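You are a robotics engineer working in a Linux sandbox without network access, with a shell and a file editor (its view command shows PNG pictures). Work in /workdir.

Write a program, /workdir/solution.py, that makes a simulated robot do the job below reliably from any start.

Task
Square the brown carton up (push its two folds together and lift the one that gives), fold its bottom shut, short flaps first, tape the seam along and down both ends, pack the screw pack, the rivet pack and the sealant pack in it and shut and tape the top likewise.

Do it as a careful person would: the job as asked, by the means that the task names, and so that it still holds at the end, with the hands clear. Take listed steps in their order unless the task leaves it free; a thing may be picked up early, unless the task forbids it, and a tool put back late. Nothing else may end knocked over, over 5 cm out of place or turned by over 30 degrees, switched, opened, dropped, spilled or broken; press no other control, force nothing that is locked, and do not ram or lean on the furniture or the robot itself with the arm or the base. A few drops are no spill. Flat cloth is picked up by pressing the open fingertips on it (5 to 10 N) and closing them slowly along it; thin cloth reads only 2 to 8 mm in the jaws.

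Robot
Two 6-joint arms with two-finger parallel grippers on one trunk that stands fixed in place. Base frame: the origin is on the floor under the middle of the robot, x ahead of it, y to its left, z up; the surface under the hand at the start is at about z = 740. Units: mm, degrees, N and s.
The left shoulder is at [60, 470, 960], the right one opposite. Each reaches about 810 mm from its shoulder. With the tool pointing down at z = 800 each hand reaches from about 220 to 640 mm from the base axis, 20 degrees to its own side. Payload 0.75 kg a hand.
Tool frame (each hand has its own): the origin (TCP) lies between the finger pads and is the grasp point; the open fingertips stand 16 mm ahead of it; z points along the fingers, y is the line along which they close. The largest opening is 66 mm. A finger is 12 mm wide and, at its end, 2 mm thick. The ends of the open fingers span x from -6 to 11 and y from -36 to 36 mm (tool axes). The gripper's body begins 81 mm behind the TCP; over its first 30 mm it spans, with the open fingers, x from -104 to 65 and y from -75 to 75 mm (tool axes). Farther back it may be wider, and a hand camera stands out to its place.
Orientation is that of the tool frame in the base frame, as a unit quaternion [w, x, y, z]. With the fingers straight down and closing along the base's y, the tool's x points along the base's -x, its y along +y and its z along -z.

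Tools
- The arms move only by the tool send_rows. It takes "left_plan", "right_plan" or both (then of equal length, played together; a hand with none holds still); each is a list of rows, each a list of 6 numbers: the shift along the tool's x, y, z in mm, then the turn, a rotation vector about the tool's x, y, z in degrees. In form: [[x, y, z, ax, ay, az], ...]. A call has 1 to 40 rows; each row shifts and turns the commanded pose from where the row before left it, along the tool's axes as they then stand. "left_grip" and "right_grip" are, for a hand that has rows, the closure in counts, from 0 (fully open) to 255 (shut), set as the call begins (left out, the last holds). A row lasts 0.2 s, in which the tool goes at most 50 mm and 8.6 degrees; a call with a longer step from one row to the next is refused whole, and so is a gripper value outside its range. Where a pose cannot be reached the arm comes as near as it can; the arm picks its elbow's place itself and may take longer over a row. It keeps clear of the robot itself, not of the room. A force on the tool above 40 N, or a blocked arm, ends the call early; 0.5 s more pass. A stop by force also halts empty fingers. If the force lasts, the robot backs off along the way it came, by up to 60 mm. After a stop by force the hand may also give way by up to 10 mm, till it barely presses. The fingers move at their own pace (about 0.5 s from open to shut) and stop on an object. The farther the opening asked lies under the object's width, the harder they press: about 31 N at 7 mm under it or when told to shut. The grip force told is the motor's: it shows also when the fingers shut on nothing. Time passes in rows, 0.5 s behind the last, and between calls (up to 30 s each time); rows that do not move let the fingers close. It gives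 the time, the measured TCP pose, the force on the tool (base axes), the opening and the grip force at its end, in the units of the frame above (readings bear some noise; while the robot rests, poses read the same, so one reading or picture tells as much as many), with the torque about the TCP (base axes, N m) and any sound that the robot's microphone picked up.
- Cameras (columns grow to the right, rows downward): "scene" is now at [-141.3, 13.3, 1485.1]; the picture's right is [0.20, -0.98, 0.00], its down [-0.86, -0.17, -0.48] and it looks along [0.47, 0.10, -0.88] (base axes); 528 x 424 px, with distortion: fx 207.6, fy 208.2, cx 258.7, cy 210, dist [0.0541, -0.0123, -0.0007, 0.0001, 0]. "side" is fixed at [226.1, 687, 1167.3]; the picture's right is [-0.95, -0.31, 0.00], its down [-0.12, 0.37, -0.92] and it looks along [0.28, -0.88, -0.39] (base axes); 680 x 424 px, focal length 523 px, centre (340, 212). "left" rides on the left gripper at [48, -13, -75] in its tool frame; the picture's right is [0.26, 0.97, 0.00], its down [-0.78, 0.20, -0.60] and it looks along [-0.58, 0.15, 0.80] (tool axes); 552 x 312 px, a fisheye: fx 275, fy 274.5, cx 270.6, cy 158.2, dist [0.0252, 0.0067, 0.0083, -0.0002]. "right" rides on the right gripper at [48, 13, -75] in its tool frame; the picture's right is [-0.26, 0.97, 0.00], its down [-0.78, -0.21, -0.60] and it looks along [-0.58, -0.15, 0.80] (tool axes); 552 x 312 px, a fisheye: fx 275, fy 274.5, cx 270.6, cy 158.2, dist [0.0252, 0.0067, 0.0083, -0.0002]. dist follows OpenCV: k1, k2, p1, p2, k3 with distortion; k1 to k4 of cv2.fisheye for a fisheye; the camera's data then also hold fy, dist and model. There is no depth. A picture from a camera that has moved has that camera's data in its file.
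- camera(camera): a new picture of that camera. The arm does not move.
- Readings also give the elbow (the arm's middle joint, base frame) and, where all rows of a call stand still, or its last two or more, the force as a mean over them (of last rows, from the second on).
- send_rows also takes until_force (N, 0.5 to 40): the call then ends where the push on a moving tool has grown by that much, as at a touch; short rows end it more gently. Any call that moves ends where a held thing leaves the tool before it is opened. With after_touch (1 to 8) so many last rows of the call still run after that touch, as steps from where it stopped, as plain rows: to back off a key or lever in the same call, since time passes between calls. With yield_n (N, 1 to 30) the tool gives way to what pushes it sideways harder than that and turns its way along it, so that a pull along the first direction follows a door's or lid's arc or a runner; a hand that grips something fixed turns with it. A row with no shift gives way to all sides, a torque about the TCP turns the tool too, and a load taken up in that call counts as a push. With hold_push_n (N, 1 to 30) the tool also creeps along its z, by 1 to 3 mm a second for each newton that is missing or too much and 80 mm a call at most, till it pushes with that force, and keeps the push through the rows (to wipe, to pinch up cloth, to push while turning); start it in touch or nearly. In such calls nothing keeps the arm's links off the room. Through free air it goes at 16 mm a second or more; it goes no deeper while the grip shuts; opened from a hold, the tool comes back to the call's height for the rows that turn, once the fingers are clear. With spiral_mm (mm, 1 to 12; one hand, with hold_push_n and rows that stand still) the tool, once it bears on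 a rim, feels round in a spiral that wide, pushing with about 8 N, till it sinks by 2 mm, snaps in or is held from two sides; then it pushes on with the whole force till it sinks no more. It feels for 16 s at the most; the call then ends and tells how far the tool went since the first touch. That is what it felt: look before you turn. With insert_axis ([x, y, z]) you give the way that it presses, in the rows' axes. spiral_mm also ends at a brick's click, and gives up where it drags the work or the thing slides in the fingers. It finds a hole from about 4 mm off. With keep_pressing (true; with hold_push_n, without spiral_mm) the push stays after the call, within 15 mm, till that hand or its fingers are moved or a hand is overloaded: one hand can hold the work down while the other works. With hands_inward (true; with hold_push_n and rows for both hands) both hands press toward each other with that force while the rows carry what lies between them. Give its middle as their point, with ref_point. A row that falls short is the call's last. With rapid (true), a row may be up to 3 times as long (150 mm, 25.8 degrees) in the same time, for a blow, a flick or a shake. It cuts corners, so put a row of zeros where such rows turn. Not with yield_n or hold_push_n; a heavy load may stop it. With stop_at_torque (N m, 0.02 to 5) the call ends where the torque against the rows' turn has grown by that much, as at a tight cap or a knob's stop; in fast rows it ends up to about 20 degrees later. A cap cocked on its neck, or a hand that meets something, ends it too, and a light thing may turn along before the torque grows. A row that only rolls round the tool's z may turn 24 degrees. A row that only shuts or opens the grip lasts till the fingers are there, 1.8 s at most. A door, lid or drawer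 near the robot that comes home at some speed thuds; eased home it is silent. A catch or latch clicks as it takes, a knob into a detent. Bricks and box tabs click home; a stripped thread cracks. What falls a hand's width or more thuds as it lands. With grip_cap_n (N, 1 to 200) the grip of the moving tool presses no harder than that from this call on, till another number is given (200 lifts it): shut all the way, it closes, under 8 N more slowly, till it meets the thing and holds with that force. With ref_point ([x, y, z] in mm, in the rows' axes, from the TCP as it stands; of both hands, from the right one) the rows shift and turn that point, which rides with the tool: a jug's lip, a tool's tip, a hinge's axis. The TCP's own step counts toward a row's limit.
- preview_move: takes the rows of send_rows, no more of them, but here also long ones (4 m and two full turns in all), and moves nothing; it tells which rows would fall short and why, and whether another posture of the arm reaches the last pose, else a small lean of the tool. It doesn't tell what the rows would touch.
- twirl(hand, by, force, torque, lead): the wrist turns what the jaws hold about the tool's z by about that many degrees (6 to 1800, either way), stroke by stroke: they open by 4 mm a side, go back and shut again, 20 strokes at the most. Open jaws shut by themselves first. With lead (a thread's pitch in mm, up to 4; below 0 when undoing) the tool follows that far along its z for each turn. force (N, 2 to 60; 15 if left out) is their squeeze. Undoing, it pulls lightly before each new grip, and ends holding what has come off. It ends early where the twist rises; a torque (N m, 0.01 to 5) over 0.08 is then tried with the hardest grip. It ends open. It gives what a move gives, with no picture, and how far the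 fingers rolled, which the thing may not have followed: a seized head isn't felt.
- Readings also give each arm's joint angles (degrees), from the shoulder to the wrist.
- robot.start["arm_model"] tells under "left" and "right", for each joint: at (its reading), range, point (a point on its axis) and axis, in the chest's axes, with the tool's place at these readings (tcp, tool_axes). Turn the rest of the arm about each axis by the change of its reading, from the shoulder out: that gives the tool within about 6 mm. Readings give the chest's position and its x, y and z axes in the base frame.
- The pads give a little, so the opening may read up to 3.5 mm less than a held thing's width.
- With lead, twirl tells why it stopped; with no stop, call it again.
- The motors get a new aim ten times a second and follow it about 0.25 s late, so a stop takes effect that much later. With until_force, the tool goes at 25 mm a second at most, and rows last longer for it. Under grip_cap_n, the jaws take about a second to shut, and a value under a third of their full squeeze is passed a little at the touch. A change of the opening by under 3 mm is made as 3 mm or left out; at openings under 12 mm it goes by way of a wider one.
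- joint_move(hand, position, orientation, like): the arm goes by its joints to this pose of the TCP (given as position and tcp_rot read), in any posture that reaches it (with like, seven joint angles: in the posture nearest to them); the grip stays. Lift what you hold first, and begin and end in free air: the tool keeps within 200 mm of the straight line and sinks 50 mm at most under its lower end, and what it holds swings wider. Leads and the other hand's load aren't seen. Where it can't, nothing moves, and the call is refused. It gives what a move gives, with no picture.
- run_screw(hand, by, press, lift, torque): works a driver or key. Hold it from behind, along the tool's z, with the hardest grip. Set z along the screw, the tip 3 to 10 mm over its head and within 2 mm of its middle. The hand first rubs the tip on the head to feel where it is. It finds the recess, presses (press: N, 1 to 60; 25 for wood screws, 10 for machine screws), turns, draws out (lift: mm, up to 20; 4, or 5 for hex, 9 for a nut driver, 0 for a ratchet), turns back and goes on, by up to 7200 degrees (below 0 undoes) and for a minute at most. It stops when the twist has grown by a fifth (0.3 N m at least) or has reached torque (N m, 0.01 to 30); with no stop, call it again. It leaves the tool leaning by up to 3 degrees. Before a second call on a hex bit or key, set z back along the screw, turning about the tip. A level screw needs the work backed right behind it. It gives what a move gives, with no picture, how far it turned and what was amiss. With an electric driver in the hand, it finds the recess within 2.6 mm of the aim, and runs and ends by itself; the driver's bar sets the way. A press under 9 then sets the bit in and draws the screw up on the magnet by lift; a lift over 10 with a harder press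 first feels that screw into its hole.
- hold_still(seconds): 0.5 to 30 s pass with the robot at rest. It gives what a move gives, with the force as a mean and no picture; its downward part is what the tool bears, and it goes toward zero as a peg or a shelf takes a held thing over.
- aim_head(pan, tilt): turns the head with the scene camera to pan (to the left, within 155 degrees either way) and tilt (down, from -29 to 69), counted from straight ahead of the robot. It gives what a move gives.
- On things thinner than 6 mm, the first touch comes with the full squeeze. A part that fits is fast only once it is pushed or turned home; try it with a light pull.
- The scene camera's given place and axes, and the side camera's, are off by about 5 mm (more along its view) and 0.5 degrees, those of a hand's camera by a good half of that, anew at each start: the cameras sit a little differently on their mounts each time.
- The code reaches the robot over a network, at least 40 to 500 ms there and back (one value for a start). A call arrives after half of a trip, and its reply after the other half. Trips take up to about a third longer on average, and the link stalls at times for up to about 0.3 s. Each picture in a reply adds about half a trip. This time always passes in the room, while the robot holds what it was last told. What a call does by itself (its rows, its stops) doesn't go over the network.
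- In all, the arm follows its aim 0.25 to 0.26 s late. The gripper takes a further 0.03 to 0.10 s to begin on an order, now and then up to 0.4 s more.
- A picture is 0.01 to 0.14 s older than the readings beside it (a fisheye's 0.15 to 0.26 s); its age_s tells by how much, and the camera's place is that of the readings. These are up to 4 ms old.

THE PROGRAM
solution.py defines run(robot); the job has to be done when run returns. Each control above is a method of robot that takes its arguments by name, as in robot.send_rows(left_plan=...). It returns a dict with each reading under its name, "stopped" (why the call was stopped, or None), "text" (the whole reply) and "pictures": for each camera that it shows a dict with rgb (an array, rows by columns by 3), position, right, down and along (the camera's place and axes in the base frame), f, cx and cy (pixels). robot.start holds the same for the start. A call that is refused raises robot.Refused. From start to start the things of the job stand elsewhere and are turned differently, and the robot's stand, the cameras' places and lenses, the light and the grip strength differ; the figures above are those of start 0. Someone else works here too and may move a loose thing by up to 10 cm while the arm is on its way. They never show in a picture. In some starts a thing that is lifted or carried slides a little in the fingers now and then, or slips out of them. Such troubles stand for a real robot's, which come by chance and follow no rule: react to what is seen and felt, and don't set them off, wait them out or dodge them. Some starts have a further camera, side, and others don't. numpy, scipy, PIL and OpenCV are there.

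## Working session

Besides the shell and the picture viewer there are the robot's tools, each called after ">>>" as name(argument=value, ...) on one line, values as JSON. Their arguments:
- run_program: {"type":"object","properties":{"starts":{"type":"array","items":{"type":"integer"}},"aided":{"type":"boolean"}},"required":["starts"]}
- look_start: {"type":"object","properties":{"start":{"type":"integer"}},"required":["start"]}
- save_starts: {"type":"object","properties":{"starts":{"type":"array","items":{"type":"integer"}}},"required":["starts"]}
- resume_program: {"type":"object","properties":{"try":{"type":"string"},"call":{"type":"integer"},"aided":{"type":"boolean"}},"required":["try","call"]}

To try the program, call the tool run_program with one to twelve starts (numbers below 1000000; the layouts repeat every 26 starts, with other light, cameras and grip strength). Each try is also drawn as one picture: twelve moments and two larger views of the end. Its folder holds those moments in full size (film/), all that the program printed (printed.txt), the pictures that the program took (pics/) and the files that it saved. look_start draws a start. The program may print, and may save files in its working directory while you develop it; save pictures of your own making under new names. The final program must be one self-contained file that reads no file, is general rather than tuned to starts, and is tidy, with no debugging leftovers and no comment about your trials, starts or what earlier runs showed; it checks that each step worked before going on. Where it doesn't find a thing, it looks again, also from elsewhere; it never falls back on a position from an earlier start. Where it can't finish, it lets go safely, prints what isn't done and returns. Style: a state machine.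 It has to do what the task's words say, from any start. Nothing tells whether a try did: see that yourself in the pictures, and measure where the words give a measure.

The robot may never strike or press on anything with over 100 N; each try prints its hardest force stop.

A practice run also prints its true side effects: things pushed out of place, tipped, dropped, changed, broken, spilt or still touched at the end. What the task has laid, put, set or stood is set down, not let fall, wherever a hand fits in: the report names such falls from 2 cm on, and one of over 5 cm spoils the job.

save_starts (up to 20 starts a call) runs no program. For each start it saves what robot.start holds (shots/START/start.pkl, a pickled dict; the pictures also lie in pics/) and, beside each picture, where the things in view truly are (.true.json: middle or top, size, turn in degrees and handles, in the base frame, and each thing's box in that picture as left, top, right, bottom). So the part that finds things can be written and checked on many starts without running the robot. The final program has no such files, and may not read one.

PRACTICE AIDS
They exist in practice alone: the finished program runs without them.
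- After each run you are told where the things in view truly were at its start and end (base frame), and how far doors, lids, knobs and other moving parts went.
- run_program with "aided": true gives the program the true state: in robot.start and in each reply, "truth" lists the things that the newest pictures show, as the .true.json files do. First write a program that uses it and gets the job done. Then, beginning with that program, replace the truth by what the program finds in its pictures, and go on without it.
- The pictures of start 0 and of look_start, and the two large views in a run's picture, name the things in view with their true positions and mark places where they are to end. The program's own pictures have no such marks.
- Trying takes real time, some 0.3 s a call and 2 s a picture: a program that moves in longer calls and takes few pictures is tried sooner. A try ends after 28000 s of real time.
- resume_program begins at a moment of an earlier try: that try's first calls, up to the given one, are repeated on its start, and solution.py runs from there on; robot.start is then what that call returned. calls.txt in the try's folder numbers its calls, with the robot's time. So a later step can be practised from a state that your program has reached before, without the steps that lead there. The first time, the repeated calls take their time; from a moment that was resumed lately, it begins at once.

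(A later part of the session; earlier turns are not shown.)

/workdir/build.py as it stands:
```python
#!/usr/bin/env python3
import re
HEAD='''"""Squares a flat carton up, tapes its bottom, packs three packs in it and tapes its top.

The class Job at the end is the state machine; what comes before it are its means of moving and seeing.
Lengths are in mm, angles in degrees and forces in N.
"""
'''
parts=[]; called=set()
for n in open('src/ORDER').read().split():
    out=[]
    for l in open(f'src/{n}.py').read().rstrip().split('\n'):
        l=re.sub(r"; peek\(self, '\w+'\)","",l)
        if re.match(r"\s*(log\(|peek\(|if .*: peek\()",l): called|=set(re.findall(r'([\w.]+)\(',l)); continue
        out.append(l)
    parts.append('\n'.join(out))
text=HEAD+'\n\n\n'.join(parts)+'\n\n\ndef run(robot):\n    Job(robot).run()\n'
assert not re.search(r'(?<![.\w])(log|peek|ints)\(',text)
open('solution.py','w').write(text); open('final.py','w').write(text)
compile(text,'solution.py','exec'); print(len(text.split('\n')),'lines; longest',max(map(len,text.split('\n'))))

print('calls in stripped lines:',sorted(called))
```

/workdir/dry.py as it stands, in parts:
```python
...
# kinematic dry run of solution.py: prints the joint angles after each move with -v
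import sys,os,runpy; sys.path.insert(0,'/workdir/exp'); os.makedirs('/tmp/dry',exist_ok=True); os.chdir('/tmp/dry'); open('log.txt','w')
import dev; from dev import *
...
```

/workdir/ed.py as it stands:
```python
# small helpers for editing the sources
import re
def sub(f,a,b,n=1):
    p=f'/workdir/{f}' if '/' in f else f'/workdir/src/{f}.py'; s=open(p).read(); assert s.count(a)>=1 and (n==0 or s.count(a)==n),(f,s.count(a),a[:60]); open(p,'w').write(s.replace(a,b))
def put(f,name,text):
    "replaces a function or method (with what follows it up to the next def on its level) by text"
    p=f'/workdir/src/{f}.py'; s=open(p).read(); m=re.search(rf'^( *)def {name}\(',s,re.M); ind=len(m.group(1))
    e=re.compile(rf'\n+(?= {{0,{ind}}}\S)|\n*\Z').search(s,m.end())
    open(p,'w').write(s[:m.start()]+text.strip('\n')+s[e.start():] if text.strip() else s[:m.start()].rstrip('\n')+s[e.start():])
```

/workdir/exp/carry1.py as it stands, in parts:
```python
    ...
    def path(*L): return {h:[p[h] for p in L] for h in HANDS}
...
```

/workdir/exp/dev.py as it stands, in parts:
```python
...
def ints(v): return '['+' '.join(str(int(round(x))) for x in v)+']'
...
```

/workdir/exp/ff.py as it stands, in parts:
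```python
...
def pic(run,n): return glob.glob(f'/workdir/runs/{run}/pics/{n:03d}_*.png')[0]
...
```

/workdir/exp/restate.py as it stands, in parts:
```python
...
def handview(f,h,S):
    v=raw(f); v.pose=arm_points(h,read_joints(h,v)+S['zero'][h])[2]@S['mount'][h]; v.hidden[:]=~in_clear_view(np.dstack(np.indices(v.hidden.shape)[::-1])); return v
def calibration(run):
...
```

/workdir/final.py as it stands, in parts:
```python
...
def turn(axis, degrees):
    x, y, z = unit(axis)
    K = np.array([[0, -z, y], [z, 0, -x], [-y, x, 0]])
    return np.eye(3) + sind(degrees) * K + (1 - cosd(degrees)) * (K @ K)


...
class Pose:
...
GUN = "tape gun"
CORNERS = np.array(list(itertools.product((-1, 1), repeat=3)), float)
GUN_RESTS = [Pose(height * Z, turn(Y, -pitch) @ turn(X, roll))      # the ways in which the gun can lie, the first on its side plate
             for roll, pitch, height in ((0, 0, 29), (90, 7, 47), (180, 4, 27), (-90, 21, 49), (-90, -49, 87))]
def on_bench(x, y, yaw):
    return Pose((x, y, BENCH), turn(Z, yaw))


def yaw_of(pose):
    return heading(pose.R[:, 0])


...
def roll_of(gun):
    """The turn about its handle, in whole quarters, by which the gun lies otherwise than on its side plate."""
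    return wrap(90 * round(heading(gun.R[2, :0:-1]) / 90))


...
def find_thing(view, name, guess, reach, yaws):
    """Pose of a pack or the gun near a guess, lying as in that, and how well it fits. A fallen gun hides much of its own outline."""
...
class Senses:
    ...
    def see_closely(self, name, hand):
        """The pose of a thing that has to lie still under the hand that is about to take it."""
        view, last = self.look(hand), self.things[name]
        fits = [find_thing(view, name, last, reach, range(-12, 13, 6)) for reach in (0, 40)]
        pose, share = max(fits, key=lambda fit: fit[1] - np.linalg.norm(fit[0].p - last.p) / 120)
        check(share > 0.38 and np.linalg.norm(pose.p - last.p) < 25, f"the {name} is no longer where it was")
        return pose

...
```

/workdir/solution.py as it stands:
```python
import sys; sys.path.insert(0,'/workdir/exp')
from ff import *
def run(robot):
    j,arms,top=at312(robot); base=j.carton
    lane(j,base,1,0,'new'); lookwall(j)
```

```bash
cd /workdir && cat > /tmp/e3.py <<'EOF'
import sys; sys.path.insert(0,'/workdir')
from ed import *
sub('senses','''        fits = [find_thing(view, name, last, reach, range(-12, 13, 6)) for reach in (0, 40)]
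''','''        fallen = [on_bench(*last.p[:2], yaw_of(last)) @ rest for rest in GUN_RESTS[1:] if roll_of(rest) == roll_of(last)]
        fits = [find_thing(view, name, guess, reach, range(-12, 13, 6)) for guess in fallen or [last] for reach in (0, 40)]
''')
sub('shapes','GUN_RESTS = [Pose(height * Z, turn(Y, -pitch) @ turn(X, roll))      # the ways in which the gun can lie, the first on its side plate','GUN_RESTS = [Pose(height * Z, turn(Y, -pitch) @ turn(X, roll))      # the ways in which the gun can lie, the first on its side plate')
EOF
python3 /tmp/e3.py; cat > /tmp/g315.py <<'EOF'
import sys,time; sys.path.insert(0,'/workdir/exp')
from restate import *
run='136_start315'; S=calibration(run); pic=lambda n: glob.glob(f'/workdir/runs/{run}/pics/{n:03d}_*.png')[0]
s=Senses.__new__(Senses); s.things={GUN:on_bench(284,-602,1)@GUN_RESTS[3]}
for n in (254,257,227):
    if n==227: s.things[GUN]=on_bench(470,-560,0)@GUN_RESTS[0]; print([roll_of(r) for r in GUN_RESTS],roll_of(Pose())); break
    s.look=lambda h: handview(pic(n),'right',S); g=s.things[GUN]=s.see_closely(GUN,'right'); print(ints([*g.p,yaw_of(g),roll_of(g)]))
EOF
python3 /tmp/g315.py; ./build.py; cp -r src src_bak21; cp final.py final_144.py; diff final_136.py final.py | grep '^[<>]' | cut -c1-170; python3 -m pyflakes solution.py 2>&1 | head -3; cat > /tmp/d.py <<'EOF'
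EOF
head -12 dry.py
```

```text
[281 -599 779 3 -90]
[282 -598 779 3 -90]
[0.0, 90.0, -180.0, -90.0, -90.0, -90.0] 0.0
1866 lines; longest 169
calls in stripped lines: ['.mean', '.sum', 'arms.at', 'colours.values', 'covered', 'gain', 'getattr', 'inside', 'int', 'ints', 'log', 'map', 'peek', 'roll_of', 'roller_height', 'room', 'self.twist', 'str', 'support', 'yaw_of']
<             cv2.circle(self.hidden, self.project(centre).round().astype(int).tolist(), int(radius * self.scale(centre) + 1), 1, -1)
>             pixel = np.clip(self.project(centre), -5000, 5000)
>             cv2.circle(self.hidden, pixel.round().astype(int).tolist(), int(radius * self.scale(centre) + 1), 1, -1)
<              for roll, pitch, height in ((0, 0, 29), (90, 7, 47), (180, 4, 27), (-90, 21, 49), (-90, -49, 87))]
>              for roll, pitch, height in ((0, 0, 29), (90, 7, 47), (180, 4, 27), (-90, 21, 49), (-90, 35, 39), (-90, -49, 87))]
<         fits = [find_thing(view, name, last, reach, range(-12, 13, 6)) for reach in (0, 40)]
>         fallen = [on_bench(*last.p[:2], yaw_of(last)) @ rest for rest in GUN_RESTS[1:] if roll_of(rest) == roll_of(last)]
>         fits = [find_thing(view, name, guess, reach, range(-12, 13, 6)) for guess in fallen or [last] for reach in (0, 40)]
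< MOST_VISITS = 10
> MOST_VISITS, MOST_TAPINGS = 12, 5
>         self.troubles = Trouble, robot.Refused, ValueError, cv2.error
<             except (Trouble, self.robot.Refused) as trouble:
>             except self.troubles as trouble:
<         with contextlib.suppress(Trouble, self.robot.Refused):
>         with contextlib.suppress(*self.troubles):
<         arms.go(20, grip={hand: SPREAD[hand]}, **{hand: [on_long_flap(top, hand, 0, SPREAD[hand], out=140), way[0]]})
<         arms.go(7, **{hand: way[1:]}, **holder)
>         arms.go(20, grip={hand: max(SPREAD[hand], 16)}, **{hand: [on_long_flap(top, hand, 0, SPREAD[hand], out=145), way[0]]})
>         arms.go(7, grip={hand: SPREAD[hand]}, **{hand: way[1:]}, **holder)
<         arms.go(15, **{hand: [loose.back(45), loose.back(85)]})
>         arms.go(15, **{hand: [loose.back(45), loose.back(97)]})
<         """Presses the roller on the wall until that bears against it or tape is heard, and then rolls it up to the edge."""
>         """Presses the roller on the wall until that bears against it or tape is heard, and then rolls it up to the edge.
> 
>         Where the gun gives way in the fingers the hand goes deeper, so that the roller keeps pressing."""
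<             x, z = (x, z + min(below - 7, 13)) if stuck else (x - 3.5, z)
>             deeper, higher = (np.clip(slack - 6.5, 0, 3), min(below - 7, 13)) if stuck else (3.5, 0)
>             x, z = max(x - deeper, AT_WALL - 11), z + higher
<             if self.tapings < 3 or not held_down:
>             if self.tapings < MOST_TAPINGS or not held_down:
python3.13: No module named pyflakes
#!/usr/bin/env python3
# kinematic dry run of solution.py: prints the joint angles after each move with -v
import sys,os,runpy; sys.path.insert(0,'/workdir/exp'); os.makedirs('/tmp/dry',exist_ok=True); os.chdir('/tmp/dry'); open('log.txt','w')
import dev; from dev import *
ROBOT_TABLE = Block(Pose((-300, 0, TABLE - 100)), (500, 900, 100))
def ik(h,T,q): return min((q+wrap(o-q) for o in postures(h,T) or [q]),key=lambda o:np.abs(o-q).sum())
class Fake:
    Refused=KeyError; least=3
    def __init__(s):
        s.start=pickle.load(open('/workdir/shots/75/start.pkl' if os.path.exists('/workdir/shots/75') else '/workdir/shots/23/start.pkl','rb')); s.a=Arms(s); s.t=0
    def reply(s,**k):
        r=dict(s.start,text='heard rip',stopped=None,clock=s.t)
```

>>> run_program(starts=[320,321,322,323,324,325,326,327,328,329,330,331])

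```text
start 320: the program ran to its end; ended at 1096 s after 444 calls; force stops 0; side effects: none; picture: runs/144_start320/film.png
truly, at the start (base frame, mm): brown carton middle [357.0, -176.0, 742.0], turned -82.0 degrees; screw pack middle [309.0, 74.0, 760.0], turned 51.0 degrees; brown carton inside top [313.0, -182.0, 828.0], turned -82.0 degrees; rivet pack middle [396.0, 177.0, 758.0], turned -101.0 degrees; sealant pack middle [517.0, 76.0, 757.0], turned 70.0 degrees; brown carton back wall middle [381.0, -344.0, 752.0], turned to 178.0 degrees (shut 90.0, open 0.0); brown carton back top flap middle [474.0, -331.0, 752.0], turned to 0.0 degrees (shut 90.0, open 0.0); brown carton front top flap middle [450.0, -163.0, 742.0], turned to 0.0 degrees (shut 90.0, open 0.0); brown carton left wall middle [352.0, -141.0, 749.0], turned to 2.0 degrees (shut 90.0, open 0.0); brown carton back bottom flap middle [288.0, -358.0, 752.0], turned to 0.0 degrees (shut 90.0, open 0.0); brown carton left top flap middle [441.0, -128.0, 749.0], turned to 0.0 degrees (shut 90.0, open 0.0); brown carton front bottom flap middle [264.0, -189.0, 742.0], turned to 0.0 degrees (shut 90.0, open 0.0); brown carton left bottom flap middle [263.0, -154.0, 749.0], turned to 0.0 degrees (shut 90.0, open 0.0); red tape gun middle [409.0, -575.0, 769.0], turned -1.0 degrees
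truly, at the end (base frame, mm): brown carton middle [484.0, -137.0, 792.0], turned -76.0 degrees; screw pack middle [425.0, -98.0, 767.0], turned -162.0 degrees; brown carton inside top [400.0, -158.0, 748.0], turned -76.0 degrees; rivet pack middle [446.0, -213.0, 765.0], turned -165.0 degrees; sealant pack middle [368.0, -162.0, 764.0], turned -167.0 degrees; brown carton right top flap middle [418.0, -238.0, 839.0], turned to 90.0 degrees (shut 90.0, open 0.0); red tape gun middle [404.0, -581.0, 769.0], turned -1.0 degrees; brown carton right wall middle [430.0, -279.0, 792.0], turned to 87.8 degrees (shut 90.0, open 0.0)
truly, parts that move: brown carton back wall turns from 90 (shut) to 0 (open) degrees: 178 at the start, 89.8 to 178 on the way, 92.2 at the end; brown carton back top flap turns from 90 (shut) to 0 (open) degrees: 0 at the start, -1.5 to 90.3 on the way, 90.2 at the end; brown carton front top flap turns from 90 (shut) to 0 (open) degrees: 0 at the start, -2.3 to 90.3 on the way, 90.3 at the end; brown carton left wall turns from 90 (shut) to 0 (open) degrees: 2 at the start, 2 to 90.2 on the way, 87.8 at the end; brown carton back bottom flap turns from 90 (shut) to 0 (open) degrees: 0 at the start, -8.9 to 90.3 on the way, 90 at the end; brown carton left top flap turns from 90 (shut) to 0 (open) degrees: 0 at the start, -0.3 to 106 on the way, 90 at the end; brown carton front bottom flap turns from 90 (shut) to 0 (open) degrees: 0 at the start, -0.6 to 90.3 on the way, 90 at the end; brown carton left bottom flap turns from 90 (shut) to 0 (open) degrees: 0 at the start, 0 to 111.1 on the way, 89.7 at the end

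start 321: the program ran to its end; ended at 1060 s after 422 calls; force stops 0; side effects: none; picture: runs/144_start321/film.png
truly, at the start (base frame, mm): brown carton middle [413.0, -271.0, 742.0], turned -85.0 degrees; screw pack middle [304.0, -30.0, 760.0], turned 162.0 degrees; brown carton inside top [369.0, -275.0, 828.0], turned -85.0 degrees; rivet pack middle [426.0, 76.0, 758.0], turned -80.0 degrees; sealant pack middle [516.0, -46.0, 757.0], turned -14.0 degrees; brown carton front bottom flap middle [320.0, -279.0, 742.0], turned to 0.0 degrees (shut 90.0, open 0.0); brown carton left bottom flap middle [321.0, -244.0, 749.0], turned to 0.0 degrees (shut 90.0, open 0.0); brown carton back bottom flap middle [334.0, -448.0, 752.0], turned to 0.0 degrees (shut 90.0, open 0.0); brown carton left wall middle [410.0, -236.0, 749.0], turned to 2.0 degrees (shut 90.0, open 0.0); brown carton back wall middle [427.0, -441.0, 752.0], turned to 178.0 degrees (shut 90.0, open 0.0); brown carton front top flap middle [507.0, -264.0, 742.0], turned to 0.0 degrees (shut 90.0, open 0.0); brown carton left top flap middle [500.0, -229.0, 749.0], turned to 0.0 degrees (shut 90.0, open 0.0); brown carton back top flap middle [521.0, -433.0, 752.0], turned to 0.0 degrees (shut 90.0, open 0.0); red tape gun middle [409.0, -651.0, 769.0], turned -1.0 degrees
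truly, at the end (base frame, mm): brown carton middle [482.0, -143.0, 792.0], turned -77.0 degrees; screw pack middle [425.0, -97.0, 767.0], turned -159.0 degrees; brown carton inside top [398.0, -162.0, 748.0], turned -77.0 degrees; rivet pack middle [446.0, -214.0, 765.0], turned -166.0 degrees; sealant pack middle [369.0, -174.0, 764.0], turned -167.0 degrees; brown carton right top flap middle [415.0, -242.0, 839.0], turned to 90.0 degrees (shut 90.0, open 0.0); brown carton right wall middle [426.0, -284.0, 792.0], turned to 87.8 degrees (shut 90.0, open 0.0); brown carton back top flap middle [357.0, -178.0, 843.0], turned to 90.2 degrees (shut 90.0, open 0.0)
truly, parts that move: brown carton front bottom flap turns from 90 (shut) to 0 (open) degrees: 0 at the start, -1.3 to 90.3 on the way, 90 at the end; brown carton left bottom flap turns from 90 (shut) to 0 (open) degrees: 0 at the start, 0 to 104.4 on the way, 89.7 at the end; brown carton back bottom flap turns from 90 (shut) to 0 (open) degrees: 0 at the start, -8.6 to 90.3 on the way, 90 at the end; brown carton left wall turns from 90 (shut) to 0 (open) degrees: 2 at the start, 2 to 90.4 on the way, 87.8 at the end; brown carton back wall turns from 90 (shut) to 0 (open) degrees: 178 at the start, 89.6 to 178 on the way, 92.2 at the end; brown carton front top flap turns from 90 (shut) to 0 (open) degrees: 0 at the start, -1.4 to 90.3 on the way, 90.3 at the end; brown carton left top flap turns from 90 (shut) to 0 (open) degrees: 0 at the start, -0.2 to 106.9 on the way, 90 at the end; brown carton back top flap turns from 90 (shut) to 0 (open) degrees: 0 at the start, -1.5 to 90.3 on the way, 90.2 at the end

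start 322: the program ran to its end; ended at 390 s after 207 calls; force stops 0; side effects: parcel screws is still touched; parcel rivets is still touched; parcel sealant is still touched; picture: runs/144_start322/film.png
truly, at the start (base frame, mm): brown carton middle [469.0, -230.0, 742.0], turned -119.0 degrees; screw pack middle [309.0, 0.0, 760.0], turned -179.0 degrees; brown carton inside top [430.0, -209.0, 828.0], turned -119.0 degrees; rivet pack middle [390.0, 85.0, 758.0], turned -95.0 degrees; sealant pack middle [537.0, 41.0, 757.0], turned -8.0 degrees; brown carton back wall middle [387.0, -379.0, 752.0], turned to 178.0 degrees (shut 90.0, open 0.0); brown carton back bottom flap middle [305.0, -334.0, 752.0], turned to 0.0 degrees (shut 90.0, open 0.0); brown carton left wall middle [486.0, -200.0, 749.0], turned to 2.0 degrees (shut 90.0, open 0.0); brown carton front bottom flap middle [386.0, -185.0, 742.0], turned to 0.0 degrees (shut 90.0, open 0.0); brown carton left bottom flap middle [407.0, -156.0, 749.0], turned to 0.0 degrees (shut 90.0, open 0.0); brown carton back top flap middle [469.0, -425.0, 752.0], turned to 0.0 degrees (shut 90.0, open 0.0); brown carton right bottom flap middle [291.0, -367.0, 745.0], turned to -0.0 degrees (shut 90.0, open 0.0); brown carton front top flap middle [551.0, -276.0, 742.0], turned to 0.0 degrees (shut 90.0, open 0.0); brown carton left top flap middle [564.0, -243.0, 749.0], turned to 0.0 degrees (shut 90.0, open 0.0); carton leaflet middle [760.0, -178.0, 873.0], turned -89.0 degrees; red tape gun middle [370.0, -634.0, 769.0], turned 5.0 degrees
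truly, at the end (base frame, mm): brown carton middle [492.0, -173.0, 742.0], turned -119.0 degrees; screw pack middle [84.0, -88.0, 853.0], turned -90.0 degrees; brown carton inside top [453.0, -152.0, 828.0], turned -119.0 degrees; rivet pack middle [91.0, 2.0, 851.0], turned -90.0 degrees; sealant pack middle [84.0, 93.0, 850.0], turned -91.0 degrees; red tape gun middle [370.0, -634.0, 769.0], turned 5.0 degrees
truly, parts that move: brown carton back wall turns from 90 (shut) to 0 (open) degrees: 178 at the start, 178 to 178 on the way, 178 at the end; brown carton back bottom flap turns from 90 (shut) to 0 (open) degrees: 0 at the start, 0 to 0 on the way, 0 at the end; brown carton left wall turns from 90 (shut) to 0 (open) degrees: 2 at the start, 2 to 2 on the way, 2 at the end; brown carton front bottom flap turns from 90 (shut) to 0 (open) degrees: 0 at the start, 0 to 0 on the way, 0 at the end; brown carton left bottom flap turns from 90 (shut) to 0 (open) degrees: 0 at the start, 0 to 0 on the way, 0 at the end; brown carton back top flap turns from 90 (shut) to 0 (open) degrees: 0 at the start, 0 to 0 on the way, 0 at the end; brown carton right bottom flap turns from 90 (shut) to 0 (open) degrees: -0 at the start, -0 to -0 on the way, -0 at the end; brown carton front top flap turns from 90 (shut) to 0 (open) degrees: 0 at the start, 0 to 0 on the way, 0 at the end
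clear_bench: an arm was stopped on its way
Not done: squaring the carton up, shutting and taping its bottom, packing the screw pack, packing the rivet pack, packing the sealant pack, shutting and taping its top

start 323: the program ran to its end; ended at 973 s after 419 calls; force stops 0; side effects: none; picture: runs/144_start323/film.png
truly, at the start (base frame, mm): brown carton middle [416.0, -131.0, 742.0], turned -64.0 degrees; screw pack middle [409.0, 117.0, 760.0], turned 150.0 degrees; brown carton inside top [376.0, -150.0, 828.0], turned -64.0 degrees; rivet pack middle [459.0, 238.0, 758.0], turned -93.0 degrees; sealant pack middle [581.0, 156.0, 757.0], turned -44.0 degrees; brown carton left bottom flap middle [320.0, -138.0, 749.0], turned to 0.0 degrees (shut 90.0, open 0.0); brown carton left top flap middle [482.0, -60.0, 749.0], turned to 0.0 degrees (shut 90.0, open 0.0); brown carton front bottom flap middle [332.0, -172.0, 742.0], turned to 0.0 degrees (shut 90.0, open 0.0); brown carton left wall middle [401.0, -99.0, 749.0], turned to 2.0 degrees (shut 90.0, open 0.0); brown carton front top flap middle [501.0, -90.0, 742.0], turned to 0.0 degrees (shut 90.0, open 0.0); brown carton back bottom flap middle [406.0, -324.0, 752.0], turned to 0.0 degrees (shut 90.0, open 0.0); brown carton back wall middle [491.0, -283.0, 752.0], turned to 178.0 degrees (shut 90.0, open 0.0); brown carton right bottom flap middle [425.0, -354.0, 745.0], turned to -0.0 degrees (shut 90.0, open 0.0); brown carton right wall middle [506.0, -315.0, 745.0], turned to 2.0 degrees (shut 90.0, open 0.0); brown carton back top flap middle [575.0, -242.0, 752.0], turned to 0.0 degrees (shut 90.0, open 0.0); brown carton right top flap middle [587.0, -276.0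, 745.0], turned to -0.0 degrees (shut 90.0, open 0.0)
truly, at the end (base frame, mm): brown carton middle [480.0, -138.0, 792.0], turned -76.0 degrees; screw pack middle [422.0, -103.0, 767.0], turned -162.0 degrees; brown carton inside top [395.0, -159.0, 748.0], turned -76.0 degrees; rivet pack middle [444.0, -208.0, 765.0], turned -165.0 degrees; sealant pack middle [365.0, -180.0, 764.0], turned 14.0 degrees; brown carton right top flap middle [413.0, -238.0, 839.0], turned to 90.0 degrees (shut 90.0, open 0.0); red tape gun middle [434.0, -532.0, 769.0], turned 3.0 degrees; brown carton right wall middle [425.0, -280.0, 792.0], turned to 87.8 degrees (shut 90.0, open 0.0); brown carton back top flap middle [355.0, -175.0, 843.0], turned to 90.2 degrees (shut 90.0, open 0.0)
truly, parts that move: brown carton left bottom flap turns from 90 (shut) to 0 (open) degrees: 0 at the start, 0 to 113.4 on the way, 89.7 at the end; brown carton left top flap turns from 90 (shut) to 0 (open) degrees: 0 at the start, -0.2 to 112.2 on the way, 90 at the end; brown carton front bottom flap turns from 90 (shut) to 0 (open) degrees: 0 at the start, -0.5 to 90.3 on the way, 90 at the end; brown carton left wall turns from 90 (shut) to 0 (open) degrees: 2 at the start, 2 to 89.7 on the way, 87.8 at the end; brown carton front top flap turns from 90 (shut) to 0 (open) degrees: 0 at the start, 0 to 90.3 on the way, 90.3 at the end; brown carton back bottom flap turns from 90 (shut) to 0 (open) degrees: 0 at the start, -8.4 to 90.3 on the way, 90 at the end; brown carton back wall turns from 90 (shut) to 0 (open) degrees: 178 at the start, 90.2 to 178 on the way, 92.2 at the end; brown carton right bottom flap turns from 90 (shut) to 0 (open) degrees: -0 at the start, -0.4 to 108.5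 on the way, 89.7 at the end

start 324: the program ran to its end; ended at 1047 s after 441 calls; force stops 0; side effects: none; picture: runs/144_start324/film.png
truly, at the start (base frame, mm): brown carton middle [381.0, -160.0, 742.0], turned -107.0 degrees; screw pack middle [345.0, 113.0, 760.0], turned -9.0 degrees; brown carton inside top [339.0, -147.0, 828.0], turned -107.0 degrees; rivet pack middle [338.0, 214.0, 758.0], turned -89.0 degrees; sealant pack middle [489.0, 155.0, 757.0], turned -37.0 degrees; brown carton left wall middle [392.0, -127.0, 749.0], turned to 2.0 degrees (shut 90.0, open 0.0); brown carton left bottom flap middle [306.0, -100.0, 749.0], turned to 0.0 degrees (shut 90.0, open 0.0); brown carton left top flap middle [478.0, -153.0, 749.0], turned to 0.0 degrees (shut 90.0, open 0.0); brown carton front bottom flap middle [292.0, -133.0, 742.0], turned to 0.0 degrees (shut 90.0, open 0.0); brown carton front top flap middle [471.0, -188.0, 742.0], turned to 0.0 degrees (shut 90.0, open 0.0); brown carton back wall middle [332.0, -323.0, 752.0], turned to 178.0 degrees (shut 90.0, open 0.0); brown carton back bottom flap middle [242.0, -295.0, 752.0], turned to 0.0 degrees (shut 90.0, open 0.0); brown carton back top flap middle [421.0, -350.0, 752.0], turned to 0.0 degrees (shut 90.0, open 0.0); red tape gun middle [427.0, -545.0, 769.0], turned 3.0 degrees
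truly, at the end (base frame, mm): brown carton middle [484.0, -133.0, 792.0], turned -78.0 degrees; screw pack middle [418.0, -96.0, 767.0], turned 14.0 degrees; brown carton inside top [399.0, -151.0, 748.0], turned -78.0 degrees; rivet pack middle [440.0, -205.0, 765.0], turned -167.0 degrees; sealant pack middle [358.0, -154.0, 764.0], turned 12.0 degrees; brown carton right top flap middle [415.0, -232.0, 839.0], turned to 90.0 degrees (shut 90.0, open 0.0); red tape gun middle [427.0, -555.0, 769.0], turned 1.0 degrees; brown carton right wall middle [426.0, -273.0, 792.0], turned to 87.7 degrees (shut 90.0, open 0.0)
truly, parts that move: brown carton left wall turns from 90 (shut) to 0 (open) degrees: 2 at the start, 2 to 91.1 on the way, 87.7 at the end; brown carton left bottom flap turns from 90 (shut) to 0 (open) degrees: 0 at the start, 0 to 106.3 on the way, 89.7 at the end; brown carton left top flap turns from 90 (shut) to 0 (open) degrees: 0 at the start, -0.3 to 106.6 on the way, 90 at the end; brown carton front bottom flap turns from 90 (shut) to 0 (open) degrees: 0 at the start, -0.8 to 90.3 on the way, 90 at the end; brown carton front top flap turns from 90 (shut) to 0 (open) degrees: 0 at the start, -2.8 to 90.3 on the way, 90.3 at the end; brown carton back wall turns from 90 (shut) to 0 (open) degrees: 178 at the start, 88.9 to 178 on the way, 92.3 at the end; brown carton back bottom flap turns from 90 (shut) to 0 (open) degrees: 0 at the start, -8.2 to 90.3 on the way, 90 at the end; brown carton back top flap turns from 90 (shut) to 0 (open) degrees: 0 at the start, -1.5 to 90.3 on the way, 90.2 at the end

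start 325: the program ran to its end; ended at 1056 s after 433 calls; force stops 0; side effects: none; picture: runs/144_start325/film.png
truly, at the start (base frame, mm): brown carton middle [387.0, -268.0, 742.0], turned -107.0 degrees; screw pack middle [306.0, -41.0, 760.0], turned -10.0 degrees; brown carton inside top [345.0, -254.0, 828.0], turned -107.0 degrees; rivet pack middle [342.0, 84.0, 758.0], turned -78.0 degrees; sealant pack middle [436.0, -50.0, 757.0], turned -83.0 degrees; brown carton back wall middle [337.0, -430.0, 752.0], turned to 178.0 degrees (shut 90.0, open 0.0); brown carton back bottom flap middle [247.0, -402.0, 752.0], turned to 0.0 degrees (shut 90.0, open 0.0); brown carton front bottom flap middle [298.0, -240.0, 742.0], turned to 0.0 degrees (shut 90.0, open 0.0); brown carton right bottom flap middle [240.0, -436.0, 745.0], turned to -0.0 degrees (shut 90.0, open 0.0); brown carton left wall middle [398.0, -234.0, 749.0], turned to 2.0 degrees (shut 90.0, open 0.0); brown carton back top flap middle [426.0, -458.0, 752.0], turned to 0.0 degrees (shut 90.0, open 0.0); brown carton left bottom flap middle [312.0, -207.0, 749.0], turned to 0.0 degrees (shut 90.0, open 0.0); brown carton front top flap middle [477.0, -296.0, 742.0], turned to 0.0 degrees (shut 90.0, open 0.0); brown carton left top flap middle [484.0, -261.0, 749.0], turned to 0.0 degrees (shut 90.0, open 0.0); red tape gun middle [434.0, -649.0, 769.0], turned -3.0 degrees; carton leaflet middle [713.0, -215.0, 873.0], turned -89.0 degrees
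truly, at the end (base frame, mm): brown carton middle [484.0, -138.0, 792.0], turned -77.0 degrees; screw pack middle [430.0, -101.0, 767.0], turned 18.0 degrees; brown carton inside top [399.0, -158.0, 748.0], turned -77.0 degrees; rivet pack middle [452.0, -211.0, 765.0], turned -165.0 degrees; sealant pack middle [370.0, -166.0, 764.0], turned 13.0 degrees; brown carton right top flap middle [416.0, -238.0, 839.0], turned to 90.0 degrees (shut 90.0, open 0.0); brown carton right wall middle [428.0, -280.0, 792.0], turned to 87.7 degrees (shut 90.0, open 0.0)
truly, parts that move: brown carton back wall turns from 90 (shut) to 0 (open) degrees: 178 at the start, 90.2 to 178 on the way, 92.3 at the end; brown carton back bottom flap turns from 90 (shut) to 0 (open) degrees: 0 at the start, -8.7 to 90.3 on the way, 90 at the end; brown carton front bottom flap turns from 90 (shut) to 0 (open) degrees: 0 at the start, -1.1 to 90.3 on the way, 90 at the end; brown carton right bottom flap turns from 90 (shut) to 0 (open) degrees: -0 at the start, -0.6 to 103.5 on the way, 89.7 at the end; brown carton left wall turns from 90 (shut) to 0 (open) degrees: 2 at the start, 2 to 89.8 on the way, 87.7 at the end; brown carton back top flap turns from 90 (shut) to 0 (open) degrees: 0 at the start, -2.8 to 90.3 on the way, 90.2 at the end; brown carton left bottom flap turns from 90 (shut) to 0 (open) degrees: 0 at the start, 0 to 108.4 on the way, 89.7 at the end; brown carton front top flap turns from 90 (shut) to 0 (open) degrees: 0 at the start, 0 to 90.3 on the way, 90.3 at the end

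start 326: the program ran to its end; ended at 1066 s after 440 calls; force stops 0; side effects: none; picture: runs/144_start326/film.png
truly, at the start (base frame, mm): brown carton middle [397.0, -245.0, 742.0], turned -20.0 degrees; screw pack middle [359.0, -44.0, 760.0], turned -115.0 degrees; brown carton inside top [382.0, -287.0, 828.0], turned -20.0 degrees; rivet pack middle [349.0, 72.0, 758.0], turned -84.0 degrees; sealant pack middle [522.0, -12.0, 757.0], turned 46.0 degrees; brown carton left top flap middle [395.0, -148.0, 749.0], turned to 0.0 degrees (shut 90.0, open 0.0); brown carton front top flap middle [429.0, -157.0, 742.0], turned to 0.0 degrees (shut 90.0, open 0.0); brown carton left bottom flap middle [334.0, -318.0, 749.0], turned to 0.0 degrees (shut 90.0, open 0.0); brown carton front bottom flap middle [365.0, -333.0, 742.0], turned to 0.0 degrees (shut 90.0, open 0.0); brown carton left wall middle [364.0, -233.0, 749.0], turned to 2.0 degrees (shut 90.0, open 0.0); brown carton back bottom flap middle [525.0, -391.0, 752.0], turned to 0.0 degrees (shut 90.0, open 0.0); brown carton back wall middle [557.0, -303.0, 752.0], turned to 178.0 degrees (shut 90.0, open 0.0); brown carton back top flap middle [589.0, -215.0, 752.0], turned to 0.0 degrees (shut 90.0, open 0.0); brown carton right bottom flap middle [559.0, -400.0, 745.0], turned to -0.0 degrees (shut 90.0, open 0.0); red tape gun middle [426.0, -662.0, 769.0], turned 4.0 degrees
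truly, at the end (base frame, mm): brown carton middle [476.0, -131.0, 792.0], turned -74.0 degrees; screw pack middle [421.0, -97.0, 767.0], turned 21.0 degrees; brown carton inside top [393.0, -155.0, 748.0], turned -74.0 degrees; rivet pack middle [445.0, -199.0, 765.0], turned -163.0 degrees; sealant pack middle [364.0, -171.0, 764.0], turned -163.0 degrees; brown carton right top flap middle [414.0, -234.0, 839.0], turned to 90.0 degrees (shut 90.0, open 0.0); brown carton right wall middle [428.0, -275.0, 792.0], turned to 87.9 degrees (shut 90.0, open 0.0)
truly, parts that move: brown carton left top flap turns from 90 (shut) to 0 (open) degrees: 0 at the start, -0.3 to 108.9 on the way, 90 at the end; brown carton front top flap turns from 90 (shut) to 0 (open) degrees: 0 at the start, -0.1 to 90.3 on the way, 90.3 at the end; brown carton left bottom flap turns from 90 (shut) to 0 (open) degrees: 0 at the start, 0 to 109.5 on the way, 89.7 at the end; brown carton front bottom flap turns from 90 (shut) to 0 (open) degrees: 0 at the start, -0.4 to 90.3 on the way, 90 at the end; brown carton left wall turns from 90 (shut) to 0 (open) degrees: 2 at the start, 2 to 89.7 on the way, 87.9 at the end; brown carton back bottom flap turns from 90 (shut) to 0 (open) degrees: 0 at the start, -8.6 to 90.3 on the way, 90 at the end; brown carton back wall turns from 90 (shut) to 0 (open) degrees: 178 at the start, 90.3 to 178 on the way, 92.1 at the end; brown carton back top flap turns from 90 (shut) to 0 (open) degrees: 0 at the start, -1.4 to 90.3 on the way, 90.2 at the end

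start 327: the program ran to its end; ended at 1077 s after 426 calls; force stops 0; side effects: none; picture: runs/144_start327/film.png
truly, at the start (base frame, mm): brown carton middle [453.0, -125.0, 742.0], turned -67.0 degrees; screw pack middle [315.0, 122.0, 760.0], turned -13.0 degrees; brown carton inside top [412.0, -142.0, 828.0], turned -67.0 degrees; rivet pack middle [477.0, 241.0, 758.0], turned -86.0 degrees; sealant pack middle [491.0, 161.0, 757.0], turned -95.0 degrees; brown carton front bottom flap middle [366.0, -161.0, 742.0], turned to 0.0 degrees (shut 90.0, open 0.0); brown carton left bottom flap middle [356.0, -127.0, 749.0], turned to 0.0 degrees (shut 90.0, open 0.0); brown carton back bottom flap middle [431.0, -318.0, 752.0], turned to 0.0 degrees (shut 90.0, open 0.0); brown carton left wall middle [439.0, -92.0, 749.0], turned to 2.0 degrees (shut 90.0, open 0.0); brown carton back wall middle [518.0, -282.0, 752.0], turned to 178.0 degrees (shut 90.0, open 0.0); brown carton right bottom flap middle [448.0, -349.0, 745.0], turned to -0.0 degrees (shut 90.0, open 0.0); brown carton right wall middle [532.0, -314.0, 745.0], turned to 2.0 degrees (shut 90.0, open 0.0); brown carton left top flap middle [522.0, -58.0, 749.0], turned to 0.0 degrees (shut 90.0, open 0.0); brown carton front top flap middle [539.0, -89.0, 742.0], turned to 0.0 degrees (shut 90.0, open 0.0); brown carton back top flap middle [605.0, -246.0, 752.0], turned to 0.0 degrees (shut 90.0, open 0.0); brown carton right top flap middle [614.0, -280.0, 745.0], turned to -0.0 degrees (shut 90.0, open 0.0)
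truly, at the end (base frame, mm): brown carton middle [484.0, -137.0, 792.0], turned -76.0 degrees; screw pack middle [423.0, -98.0, 767.0], turned 20.0 degrees; brown carton inside top [399.0, -159.0, 748.0], turned -76.0 degrees; rivet pack middle [448.0, -213.0, 765.0], turned -165.0 degrees; sealant pack middle [368.0, -168.0, 764.0], turned 13.0 degrees; brown carton right top flap middle [418.0, -238.0, 839.0], turned to 90.0 degrees (shut 90.0, open 0.0); brown carton right wall middle [430.0, -279.0, 792.0], turned to 88.3 degrees (shut 90.0, open 0.0); red tape gun middle [497.0, -537.0, 769.0], turned -16.0 degrees; brown carton back top flap middle [358.0, -174.0, 843.0], turned to 90.2 degrees (shut 90.0, open 0.0)
truly, parts that move: brown carton front bottom flap turns from 90 (shut) to 0 (open) degrees: 0 at the start, -0.3 to 90.3 on the way, 90 at the end; brown carton left bottom flap turns from 90 (shut) to 0 (open) degrees: 0 at the start, 0 to 110.3 on the way, 89.7 at the end; brown carton back bottom flap turns from 90 (shut) to 0 (open) degrees: 0 at the start, -8.2 to 90.3 on the way, 90 at the end; brown carton left wall turns from 90 (shut) to 0 (open) degrees: 2 at the start, 2 to 90.2 on the way, 88.3 at the end; brown carton back wall turns from 90 (shut) to 0 (open) degrees: 178 at the start, 89.8 to 178 on the way, 91.7 at the end; brown carton right bottom flap turns from 90 (shut) to 0 (open) degrees: -0 at the start, -0 to 108 on the way, 89.7 at the end; brown carton right wall turns from 90 (shut) to 0 (open) degrees: 2 at the start, 2 to 90.2 on the way, 88.3 at the end; brown carton left top flap turns from 90 (shut) to 0 (open) degrees: 0 at the start, -0.2 to 110.9 on the way, 90 at the end

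start 328: the program ran to its end; ended at 1543 s after 663 calls; force stops 0; side effects: none; picture: runs/144_start328/film.png
truly, at the start (base frame, mm): brown carton middle [436.0, -211.0, 742.0], turned -94.0 degrees; screw pack middle [320.0, 26.0, 760.0], turned -114.0 degrees; brown carton inside top [392.0, -208.0, 828.0], turned -94.0 degrees; rivet pack middle [347.0, 119.0, 758.0], turned -107.0 degrees; sealant pack middle [514.0, 20.0, 757.0], turned -34.0 degrees; brown carton back bottom flap middle [331.0, -374.0, 752.0], turned to 0.0 degrees (shut 90.0, open 0.0); brown carton front bottom flap middle [343.0, -205.0, 742.0], turned to 0.0 degrees (shut 90.0, open 0.0); brown carton back wall middle [425.0, -381.0, 752.0], turned to 178.0 degrees (shut 90.0, open 0.0); brown carton left bottom flap middle [349.0, -170.0, 749.0], turned to 0.0 degrees (shut 90.0, open 0.0); brown carton left wall middle [438.0, -176.0, 749.0], turned to 2.0 degrees (shut 90.0, open 0.0); brown carton back top flap middle [519.0, -387.0, 752.0], turned to 0.0 degrees (shut 90.0, open 0.0); brown carton front top flap middle [530.0, -217.0, 742.0], turned to 0.0 degrees (shut 90.0, open 0.0); brown carton left top flap middle [528.0, -182.0, 749.0], turned to 0.0 degrees (shut 90.0, open 0.0); red tape gun middle [390.0, -624.0, 769.0], turned 7.0 degrees
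truly, at the end (base frame, mm): brown carton middle [490.0, -135.0, 792.0], turned -77.0 degrees; screw pack middle [433.0, -97.0, 767.0], turned 16.0 degrees; brown carton inside top [405.0, -154.0, 748.0], turned -77.0 degrees; rivet pack middle [455.0, -209.0, 765.0], turned -167.0 degrees; sealant pack middle [378.0, -161.0, 764.0], turned 12.0 degrees; brown carton right top flap middle [423.0, -235.0, 839.0], turned to 90.0 degrees (shut 90.0, open 0.0); brown carton right wall middle [434.0, -276.0, 792.0], turned to 87.8 degrees (shut 90.0, open 0.0); red tape gun middle [389.0, -629.0, 769.0], turned 6.0 degrees; brown carton back top flap middle [364.0, -171.0, 843.0], turned to 90.2 degrees (shut 90.0, open 0.0)
truly, parts that move: brown carton back bottom flap turns from 90 (shut) to 0 (open) degrees: 0 at the start, -7.4 to 90.3 on the way, 90 at the end; brown carton front bottom flap turns from 90 (shut) to 0 (open) degrees: 0 at the start, -1.2 to 90.3 on the way, 90 at the end; brown carton back wall turns from 90 (shut) to 0 (open) degrees: 178 at the start, 89.9 to 178 on the way, 92.2 at the end; brown carton left bottom flap turns from 90 (shut) to 0 (open) degrees: 0 at the start, 0 to 105.8 on the way, 89.7 at the end; brown carton left wall turns from 90 (shut) to 0 (open) degrees: 2 at the start, 2 to 90.1 on the way, 87.8 at the end; brown carton back top flap turns from 90 (shut) to 0 (open) degrees: 0 at the start, -11.2 to 90.3 on the way, 90.2 at the end; brown carton front top flap turns from 90 (shut) to 0 (open) degrees: 0 at the start, -4.4 to 90.3 on the way, 90.3 at the end; brown carton left top flap turns from 90 (shut) to 0 (open) degrees: 0 at the start, -0.2 to 107.8 on the way, 90 at the end
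keep_shut: the carton is not as it should be
tape_right_end: the tape gun has met something on its way

start 329: the program ran to its end; ended at 1070 s after 440 calls; force stops 0; side effects: none; picture: runs/144_start329/film.png
truly, at the start (base frame, mm): brown carton middle [495.0, -259.0, 742.0], turned -110.0 degrees; screw pack middle [351.0, -55.0, 760.0], turned 163.0 degrees; brown carton inside top [453.0, -244.0, 828.0], turned -110.0 degrees; rivet pack middle [416.0, 86.0, 758.0], turned -93.0 degrees; sealant pack middle [526.0, -26.0, 757.0], turned 164.0 degrees; brown carton back bottom flap middle [348.0, -387.0, 752.0], turned to 0.0 degrees (shut 90.0, open 0.0); brown carton right bottom flap middle [340.0, -421.0, 745.0], turned to -0.0 degrees (shut 90.0, open 0.0); brown carton front bottom flap middle [406.0, -227.0, 742.0], turned to 0.0 degrees (shut 90.0, open 0.0); brown carton back wall middle [436.0, -419.0, 752.0], turned to 178.0 degrees (shut 90.0, open 0.0); brown carton left bottom flap middle [422.0, -195.0, 749.0], turned to 0.0 degrees (shut 90.0, open 0.0); brown carton left wall middle [507.0, -226.0, 749.0], turned to 2.0 degrees (shut 90.0, open 0.0); brown carton back top flap middle [524.0, -451.0, 752.0], turned to 0.0 degrees (shut 90.0, open 0.0); brown carton front top flap middle [583.0, -292.0, 742.0], turned to 0.0 degrees (shut 90.0, open 0.0); brown carton left top flap middle [591.0, -257.0, 749.0], turned to 0.0 degrees (shut 90.0, open 0.0); red tape gun middle [465.0, -690.0, 769.0], turned 4.0 degrees
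truly, at the end (base frame, mm): brown carton middle [488.0, -135.0, 792.0], turned -77.0 degrees; screw pack middle [435.0, -100.0, 767.0], turned -160.0 degrees; brown carton inside top [403.0, -155.0, 748.0], turned -77.0 degrees; rivet pack middle [454.0, -207.0, 765.0], turned -166.0 degrees; sealant pack middle [373.0, -161.0, 764.0], turned -166.0 degrees; brown carton right top flap middle [421.0, -235.0, 839.0], turned to 90.0 degrees (shut 90.0, open 0.0); brown carton right wall middle [433.0, -277.0, 792.0], turned to 87.8 degrees (shut 90.0, open 0.0); brown carton back top flap middle [363.0, -172.0, 843.0], turned to 90.2 degrees (shut 90.0, open 0.0)
truly, parts that move: brown carton back bottom flap turns from 90 (shut) to 0 (open) degrees: 0 at the start, -8.8 to 90.3 on the way, 90 at the end; brown carton right bottom flap turns from 90 (shut) to 0 (open) degrees: -0 at the start, -0 to 110.2 on the way, 89.7 at the end; brown carton front bottom flap turns from 90 (shut) to 0 (open) degrees: 0 at the start, -0.8 to 90.3 on the way, 90 at the end; brown carton back wall turns from 90 (shut) to 0 (open) degrees: 178 at the start, 89.6 to 178 on the way, 92.2 at the end; brown carton left bottom flap turns from 90 (shut) to 0 (open) degrees: 0 at the start, 0 to 107.5 on the way, 89.7 at the end; brown carton left wall turns from 90 (shut) to 0 (open) degrees: 2 at the start, 2 to 90.4 on the way, 87.8 at the end; brown carton back top flap turns from 90 (shut) to 0 (open) degrees: 0 at the start, -1.5 to 90.3 on the way, 90.2 at the end; brown carton front top flap turns from 90 (shut) to 0 (open) degrees: 0 at the start, -1.4 to 90.3 on the way, 90.3 at the end

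start 330: the program ran to its end; ended at 955 s after 450 calls; force stops 0; side effects: none; picture: runs/144_start330/film.png
truly, at the start (base frame, mm): brown carton middle [449.0, -107.0, 742.0], turned -71.0 degrees; screw pack middle [339.0, 102.0, 760.0], turned 69.0 degrees; brown carton inside top [407.0, -122.0, 828.0], turned -71.0 degrees; rivet pack middle [458.0, 218.0, 758.0], turned -76.0 degrees; sealant pack middle [596.0, 115.0, 757.0], turned -71.0 degrees; brown carton left wall middle [438.0, -74.0, 749.0], turned to 2.0 degrees (shut 90.0, open 0.0); brown carton left top flap middle [523.0, -44.0, 749.0], turned to 0.0 degrees (shut 90.0, open 0.0); brown carton back bottom flap middle [417.0, -299.0, 752.0], turned to 0.0 degrees (shut 90.0, open 0.0); brown carton front bottom flap middle [361.0, -138.0, 742.0], turned to 0.0 degrees (shut 90.0, open 0.0); brown carton left bottom flap middle [353.0, -104.0, 749.0], turned to 0.0 degrees (shut 90.0, open 0.0); brown carton back wall middle [506.0, -267.0, 752.0], turned to 178.0 degrees (shut 90.0, open 0.0); brown carton right bottom flap middle [433.0, -330.0, 745.0], turned to -0.0 degrees (shut 90.0, open 0.0); brown carton front top flap middle [538.0, -76.0, 742.0], turned to 0.0 degrees (shut 90.0, open 0.0); brown carton right wall middle [518.0, -301.0, 745.0], turned to 2.0 degrees (shut 90.0, open 0.0); brown carton back top flap middle [594.0, -236.0, 752.0], turned to 0.0 degrees (shut 90.0, open 0.0); brown carton right top flap middle [602.0, -271.0, 745.0], turned to -0.0 degrees (shut 90.0, open 0.0)
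truly, at the end (base frame, mm): brown carton middle [486.0, -136.0, 792.0], turned -75.0 degrees; screw pack middle [428.0, -100.0, 767.0], turned -162.0 degrees; brown carton inside top [402.0, -158.0, 748.0], turned -75.0 degrees; rivet pack middle [450.0, -209.0, 765.0], turned -164.0 degrees; sealant pack middle [373.0, -169.0, 764.0], turned 16.0 degrees; brown carton right top flap middle [421.0, -238.0, 839.0], turned to 90.0 degrees (shut 90.0, open 0.0); red tape gun middle [478.0, -525.0, 769.0], turned -1.0 degrees; brown carton right wall middle [434.0, -279.0, 792.0], turned to 87.7 degrees (shut 90.0, open 0.0); brown carton back top flap middle [361.0, -176.0, 843.0], turned to 90.2 degrees (shut 90.0, open 0.0)
truly, parts that move: brown carton left wall turns from 90 (shut) to 0 (open) degrees: 2 at the start, 2 to 91.1 on the way, 87.7 at the end; brown carton left top flap turns from 90 (shut) to 0 (open) degrees: 0 at the start, -0.2 to 115 on the way, 90 at the end; brown carton back bottom flap turns from 90 (shut) to 0 (open) degrees: 0 at the start, -8.3 to 90.3 on the way, 90 at the end; brown carton front bottom flap turns from 90 (shut) to 0 (open) degrees: 0 at the start, 0 to 90.3 on the way, 90 at the end; brown carton left bottom flap turns from 90 (shut) to 0 (open) degrees: 0 at the start, 0 to 114.3 on the way, 89.7 at the end; brown carton back wall turns from 90 (shut) to 0 (open) degrees: 178 at the start, 88.9 to 178 on the way, 92.3 at the end; brown carton right bottom flap turns from 90 (shut) to 0 (open) degrees: -0 at the start, -0.3 to 101.9 on the way, 89.7 at the end; brown carton front top flap turns from 90 (shut) to 0 (open) degrees: 0 at the start, -2.7 to 90.3 on the way, 90.3 at the end
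clear_bench: the rivet pack is no longer where it was

start 331: the program ran to its end; ended at 994 s after 427 calls; force stops 0; side effects: none; picture: runs/144_start331/film.png
truly, at the start (base frame, mm): brown carton middle [513.0, -264.0, 742.0], turned -76.0 degrees; screw pack middle [304.0, -59.0, 760.0], turned -160.0 degrees; brown carton inside top [470.0, -275.0, 828.0], turned -76.0 degrees; rivet pack middle [415.0, 69.0, 758.0], turned -105.0 degrees; sealant pack middle [519.0, -39.0, 757.0], turned 173.0 degrees; brown carton back bottom flap middle [463.0, -451.0, 752.0], turned to 0.0 degrees (shut 90.0, open 0.0); brown carton right bottom flap middle [475.0, -485.0, 745.0], turned to -0.0 degrees (shut 90.0, open 0.0); brown carton front bottom flap middle [422.0, -286.0, 742.0], turned to 0.0 degrees (shut 90.0, open 0.0); brown carton back wall middle [554.0, -429.0, 752.0], turned to 178.0 degrees (shut 90.0, open 0.0); brown carton left bottom flap middle [418.0, -251.0, 749.0], turned to 0.0 degrees (shut 90.0, open 0.0); brown carton right wall middle [563.0, -463.0, 745.0], turned to 2.0 degrees (shut 90.0, open 0.0); red tape gun middle [378.0, -654.0, 769.0], turned -9.0 degrees; brown carton left wall middle [505.0, -230.0, 749.0], turned to 2.0 degrees (shut 90.0, open 0.0); brown carton back top flap middle [645.0, -406.0, 752.0], turned to 0.0 degrees (shut 90.0, open 0.0); brown carton right top flap middle [650.0, -442.0, 745.0], turned to -0.0 degrees (shut 90.0, open 0.0); brown carton left top flap middle [592.0, -208.0, 749.0], turned to 0.0 degrees (shut 90.0, open 0.0)
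truly, at the end (base frame, mm): brown carton middle [487.0, -133.0, 792.0], turned -78.0 degrees; screw pack middle [429.0, -94.0, 767.0], turned 14.0 degrees; brown carton inside top [402.0, -152.0, 748.0], turned -78.0 degrees; rivet pack middle [449.0, -202.0, 765.0], turned -166.0 degrees; sealant pack middle [368.0, -159.0, 764.0], turned -168.0 degrees; brown carton right top flap middle [419.0, -232.0, 839.0], turned to 90.0 degrees (shut 90.0, open 0.0); brown carton right wall middle [429.0, -274.0, 792.0], turned to 87.7 degrees (shut 90.0, open 0.0); brown carton back top flap middle [361.0, -168.0, 843.0], turned to 90.2 degrees (shut 90.0, open 0.0)
truly, parts that move: brown carton back bottom flap turns from 90 (shut) to 0 (open) degrees: 0 at the start, -8.5 to 90.3 on the way, 90 at the end; brown carton right bottom flap turns from 90 (shut) to 0 (open) degrees: -0 at the start, -0 to 109 on the way, 89.7 at the end; brown carton front bottom flap turns from 90 (shut) to 0 (open) degrees: 0 at the start, -0.8 to 90.3 on the way, 90 at the end; brown carton back wall turns from 90 (shut) to 0 (open) degrees: 178 at the start, 89.3 to 178 on the way, 92.3 at the end; brown carton left bottom flap turns from 90 (shut) to 0 (open) degrees: 0 at the start, 0 to 110 on the way, 89.7 at the end; brown carton right wall turns from 90 (shut) to 0 (open) degrees: 2 at the start, 2 to 90.7 on the way, 87.7 at the end; brown carton left wall turns from 90 (shut) to 0 (open) degrees: 2 at the start, 2 to 90.7 on the way, 87.7 at the end; brown carton back top flap turns from 90 (shut) to 0 (open) degrees: 0 at the start, -1.3 to 90.3 on the way, 90.2 at the end
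```

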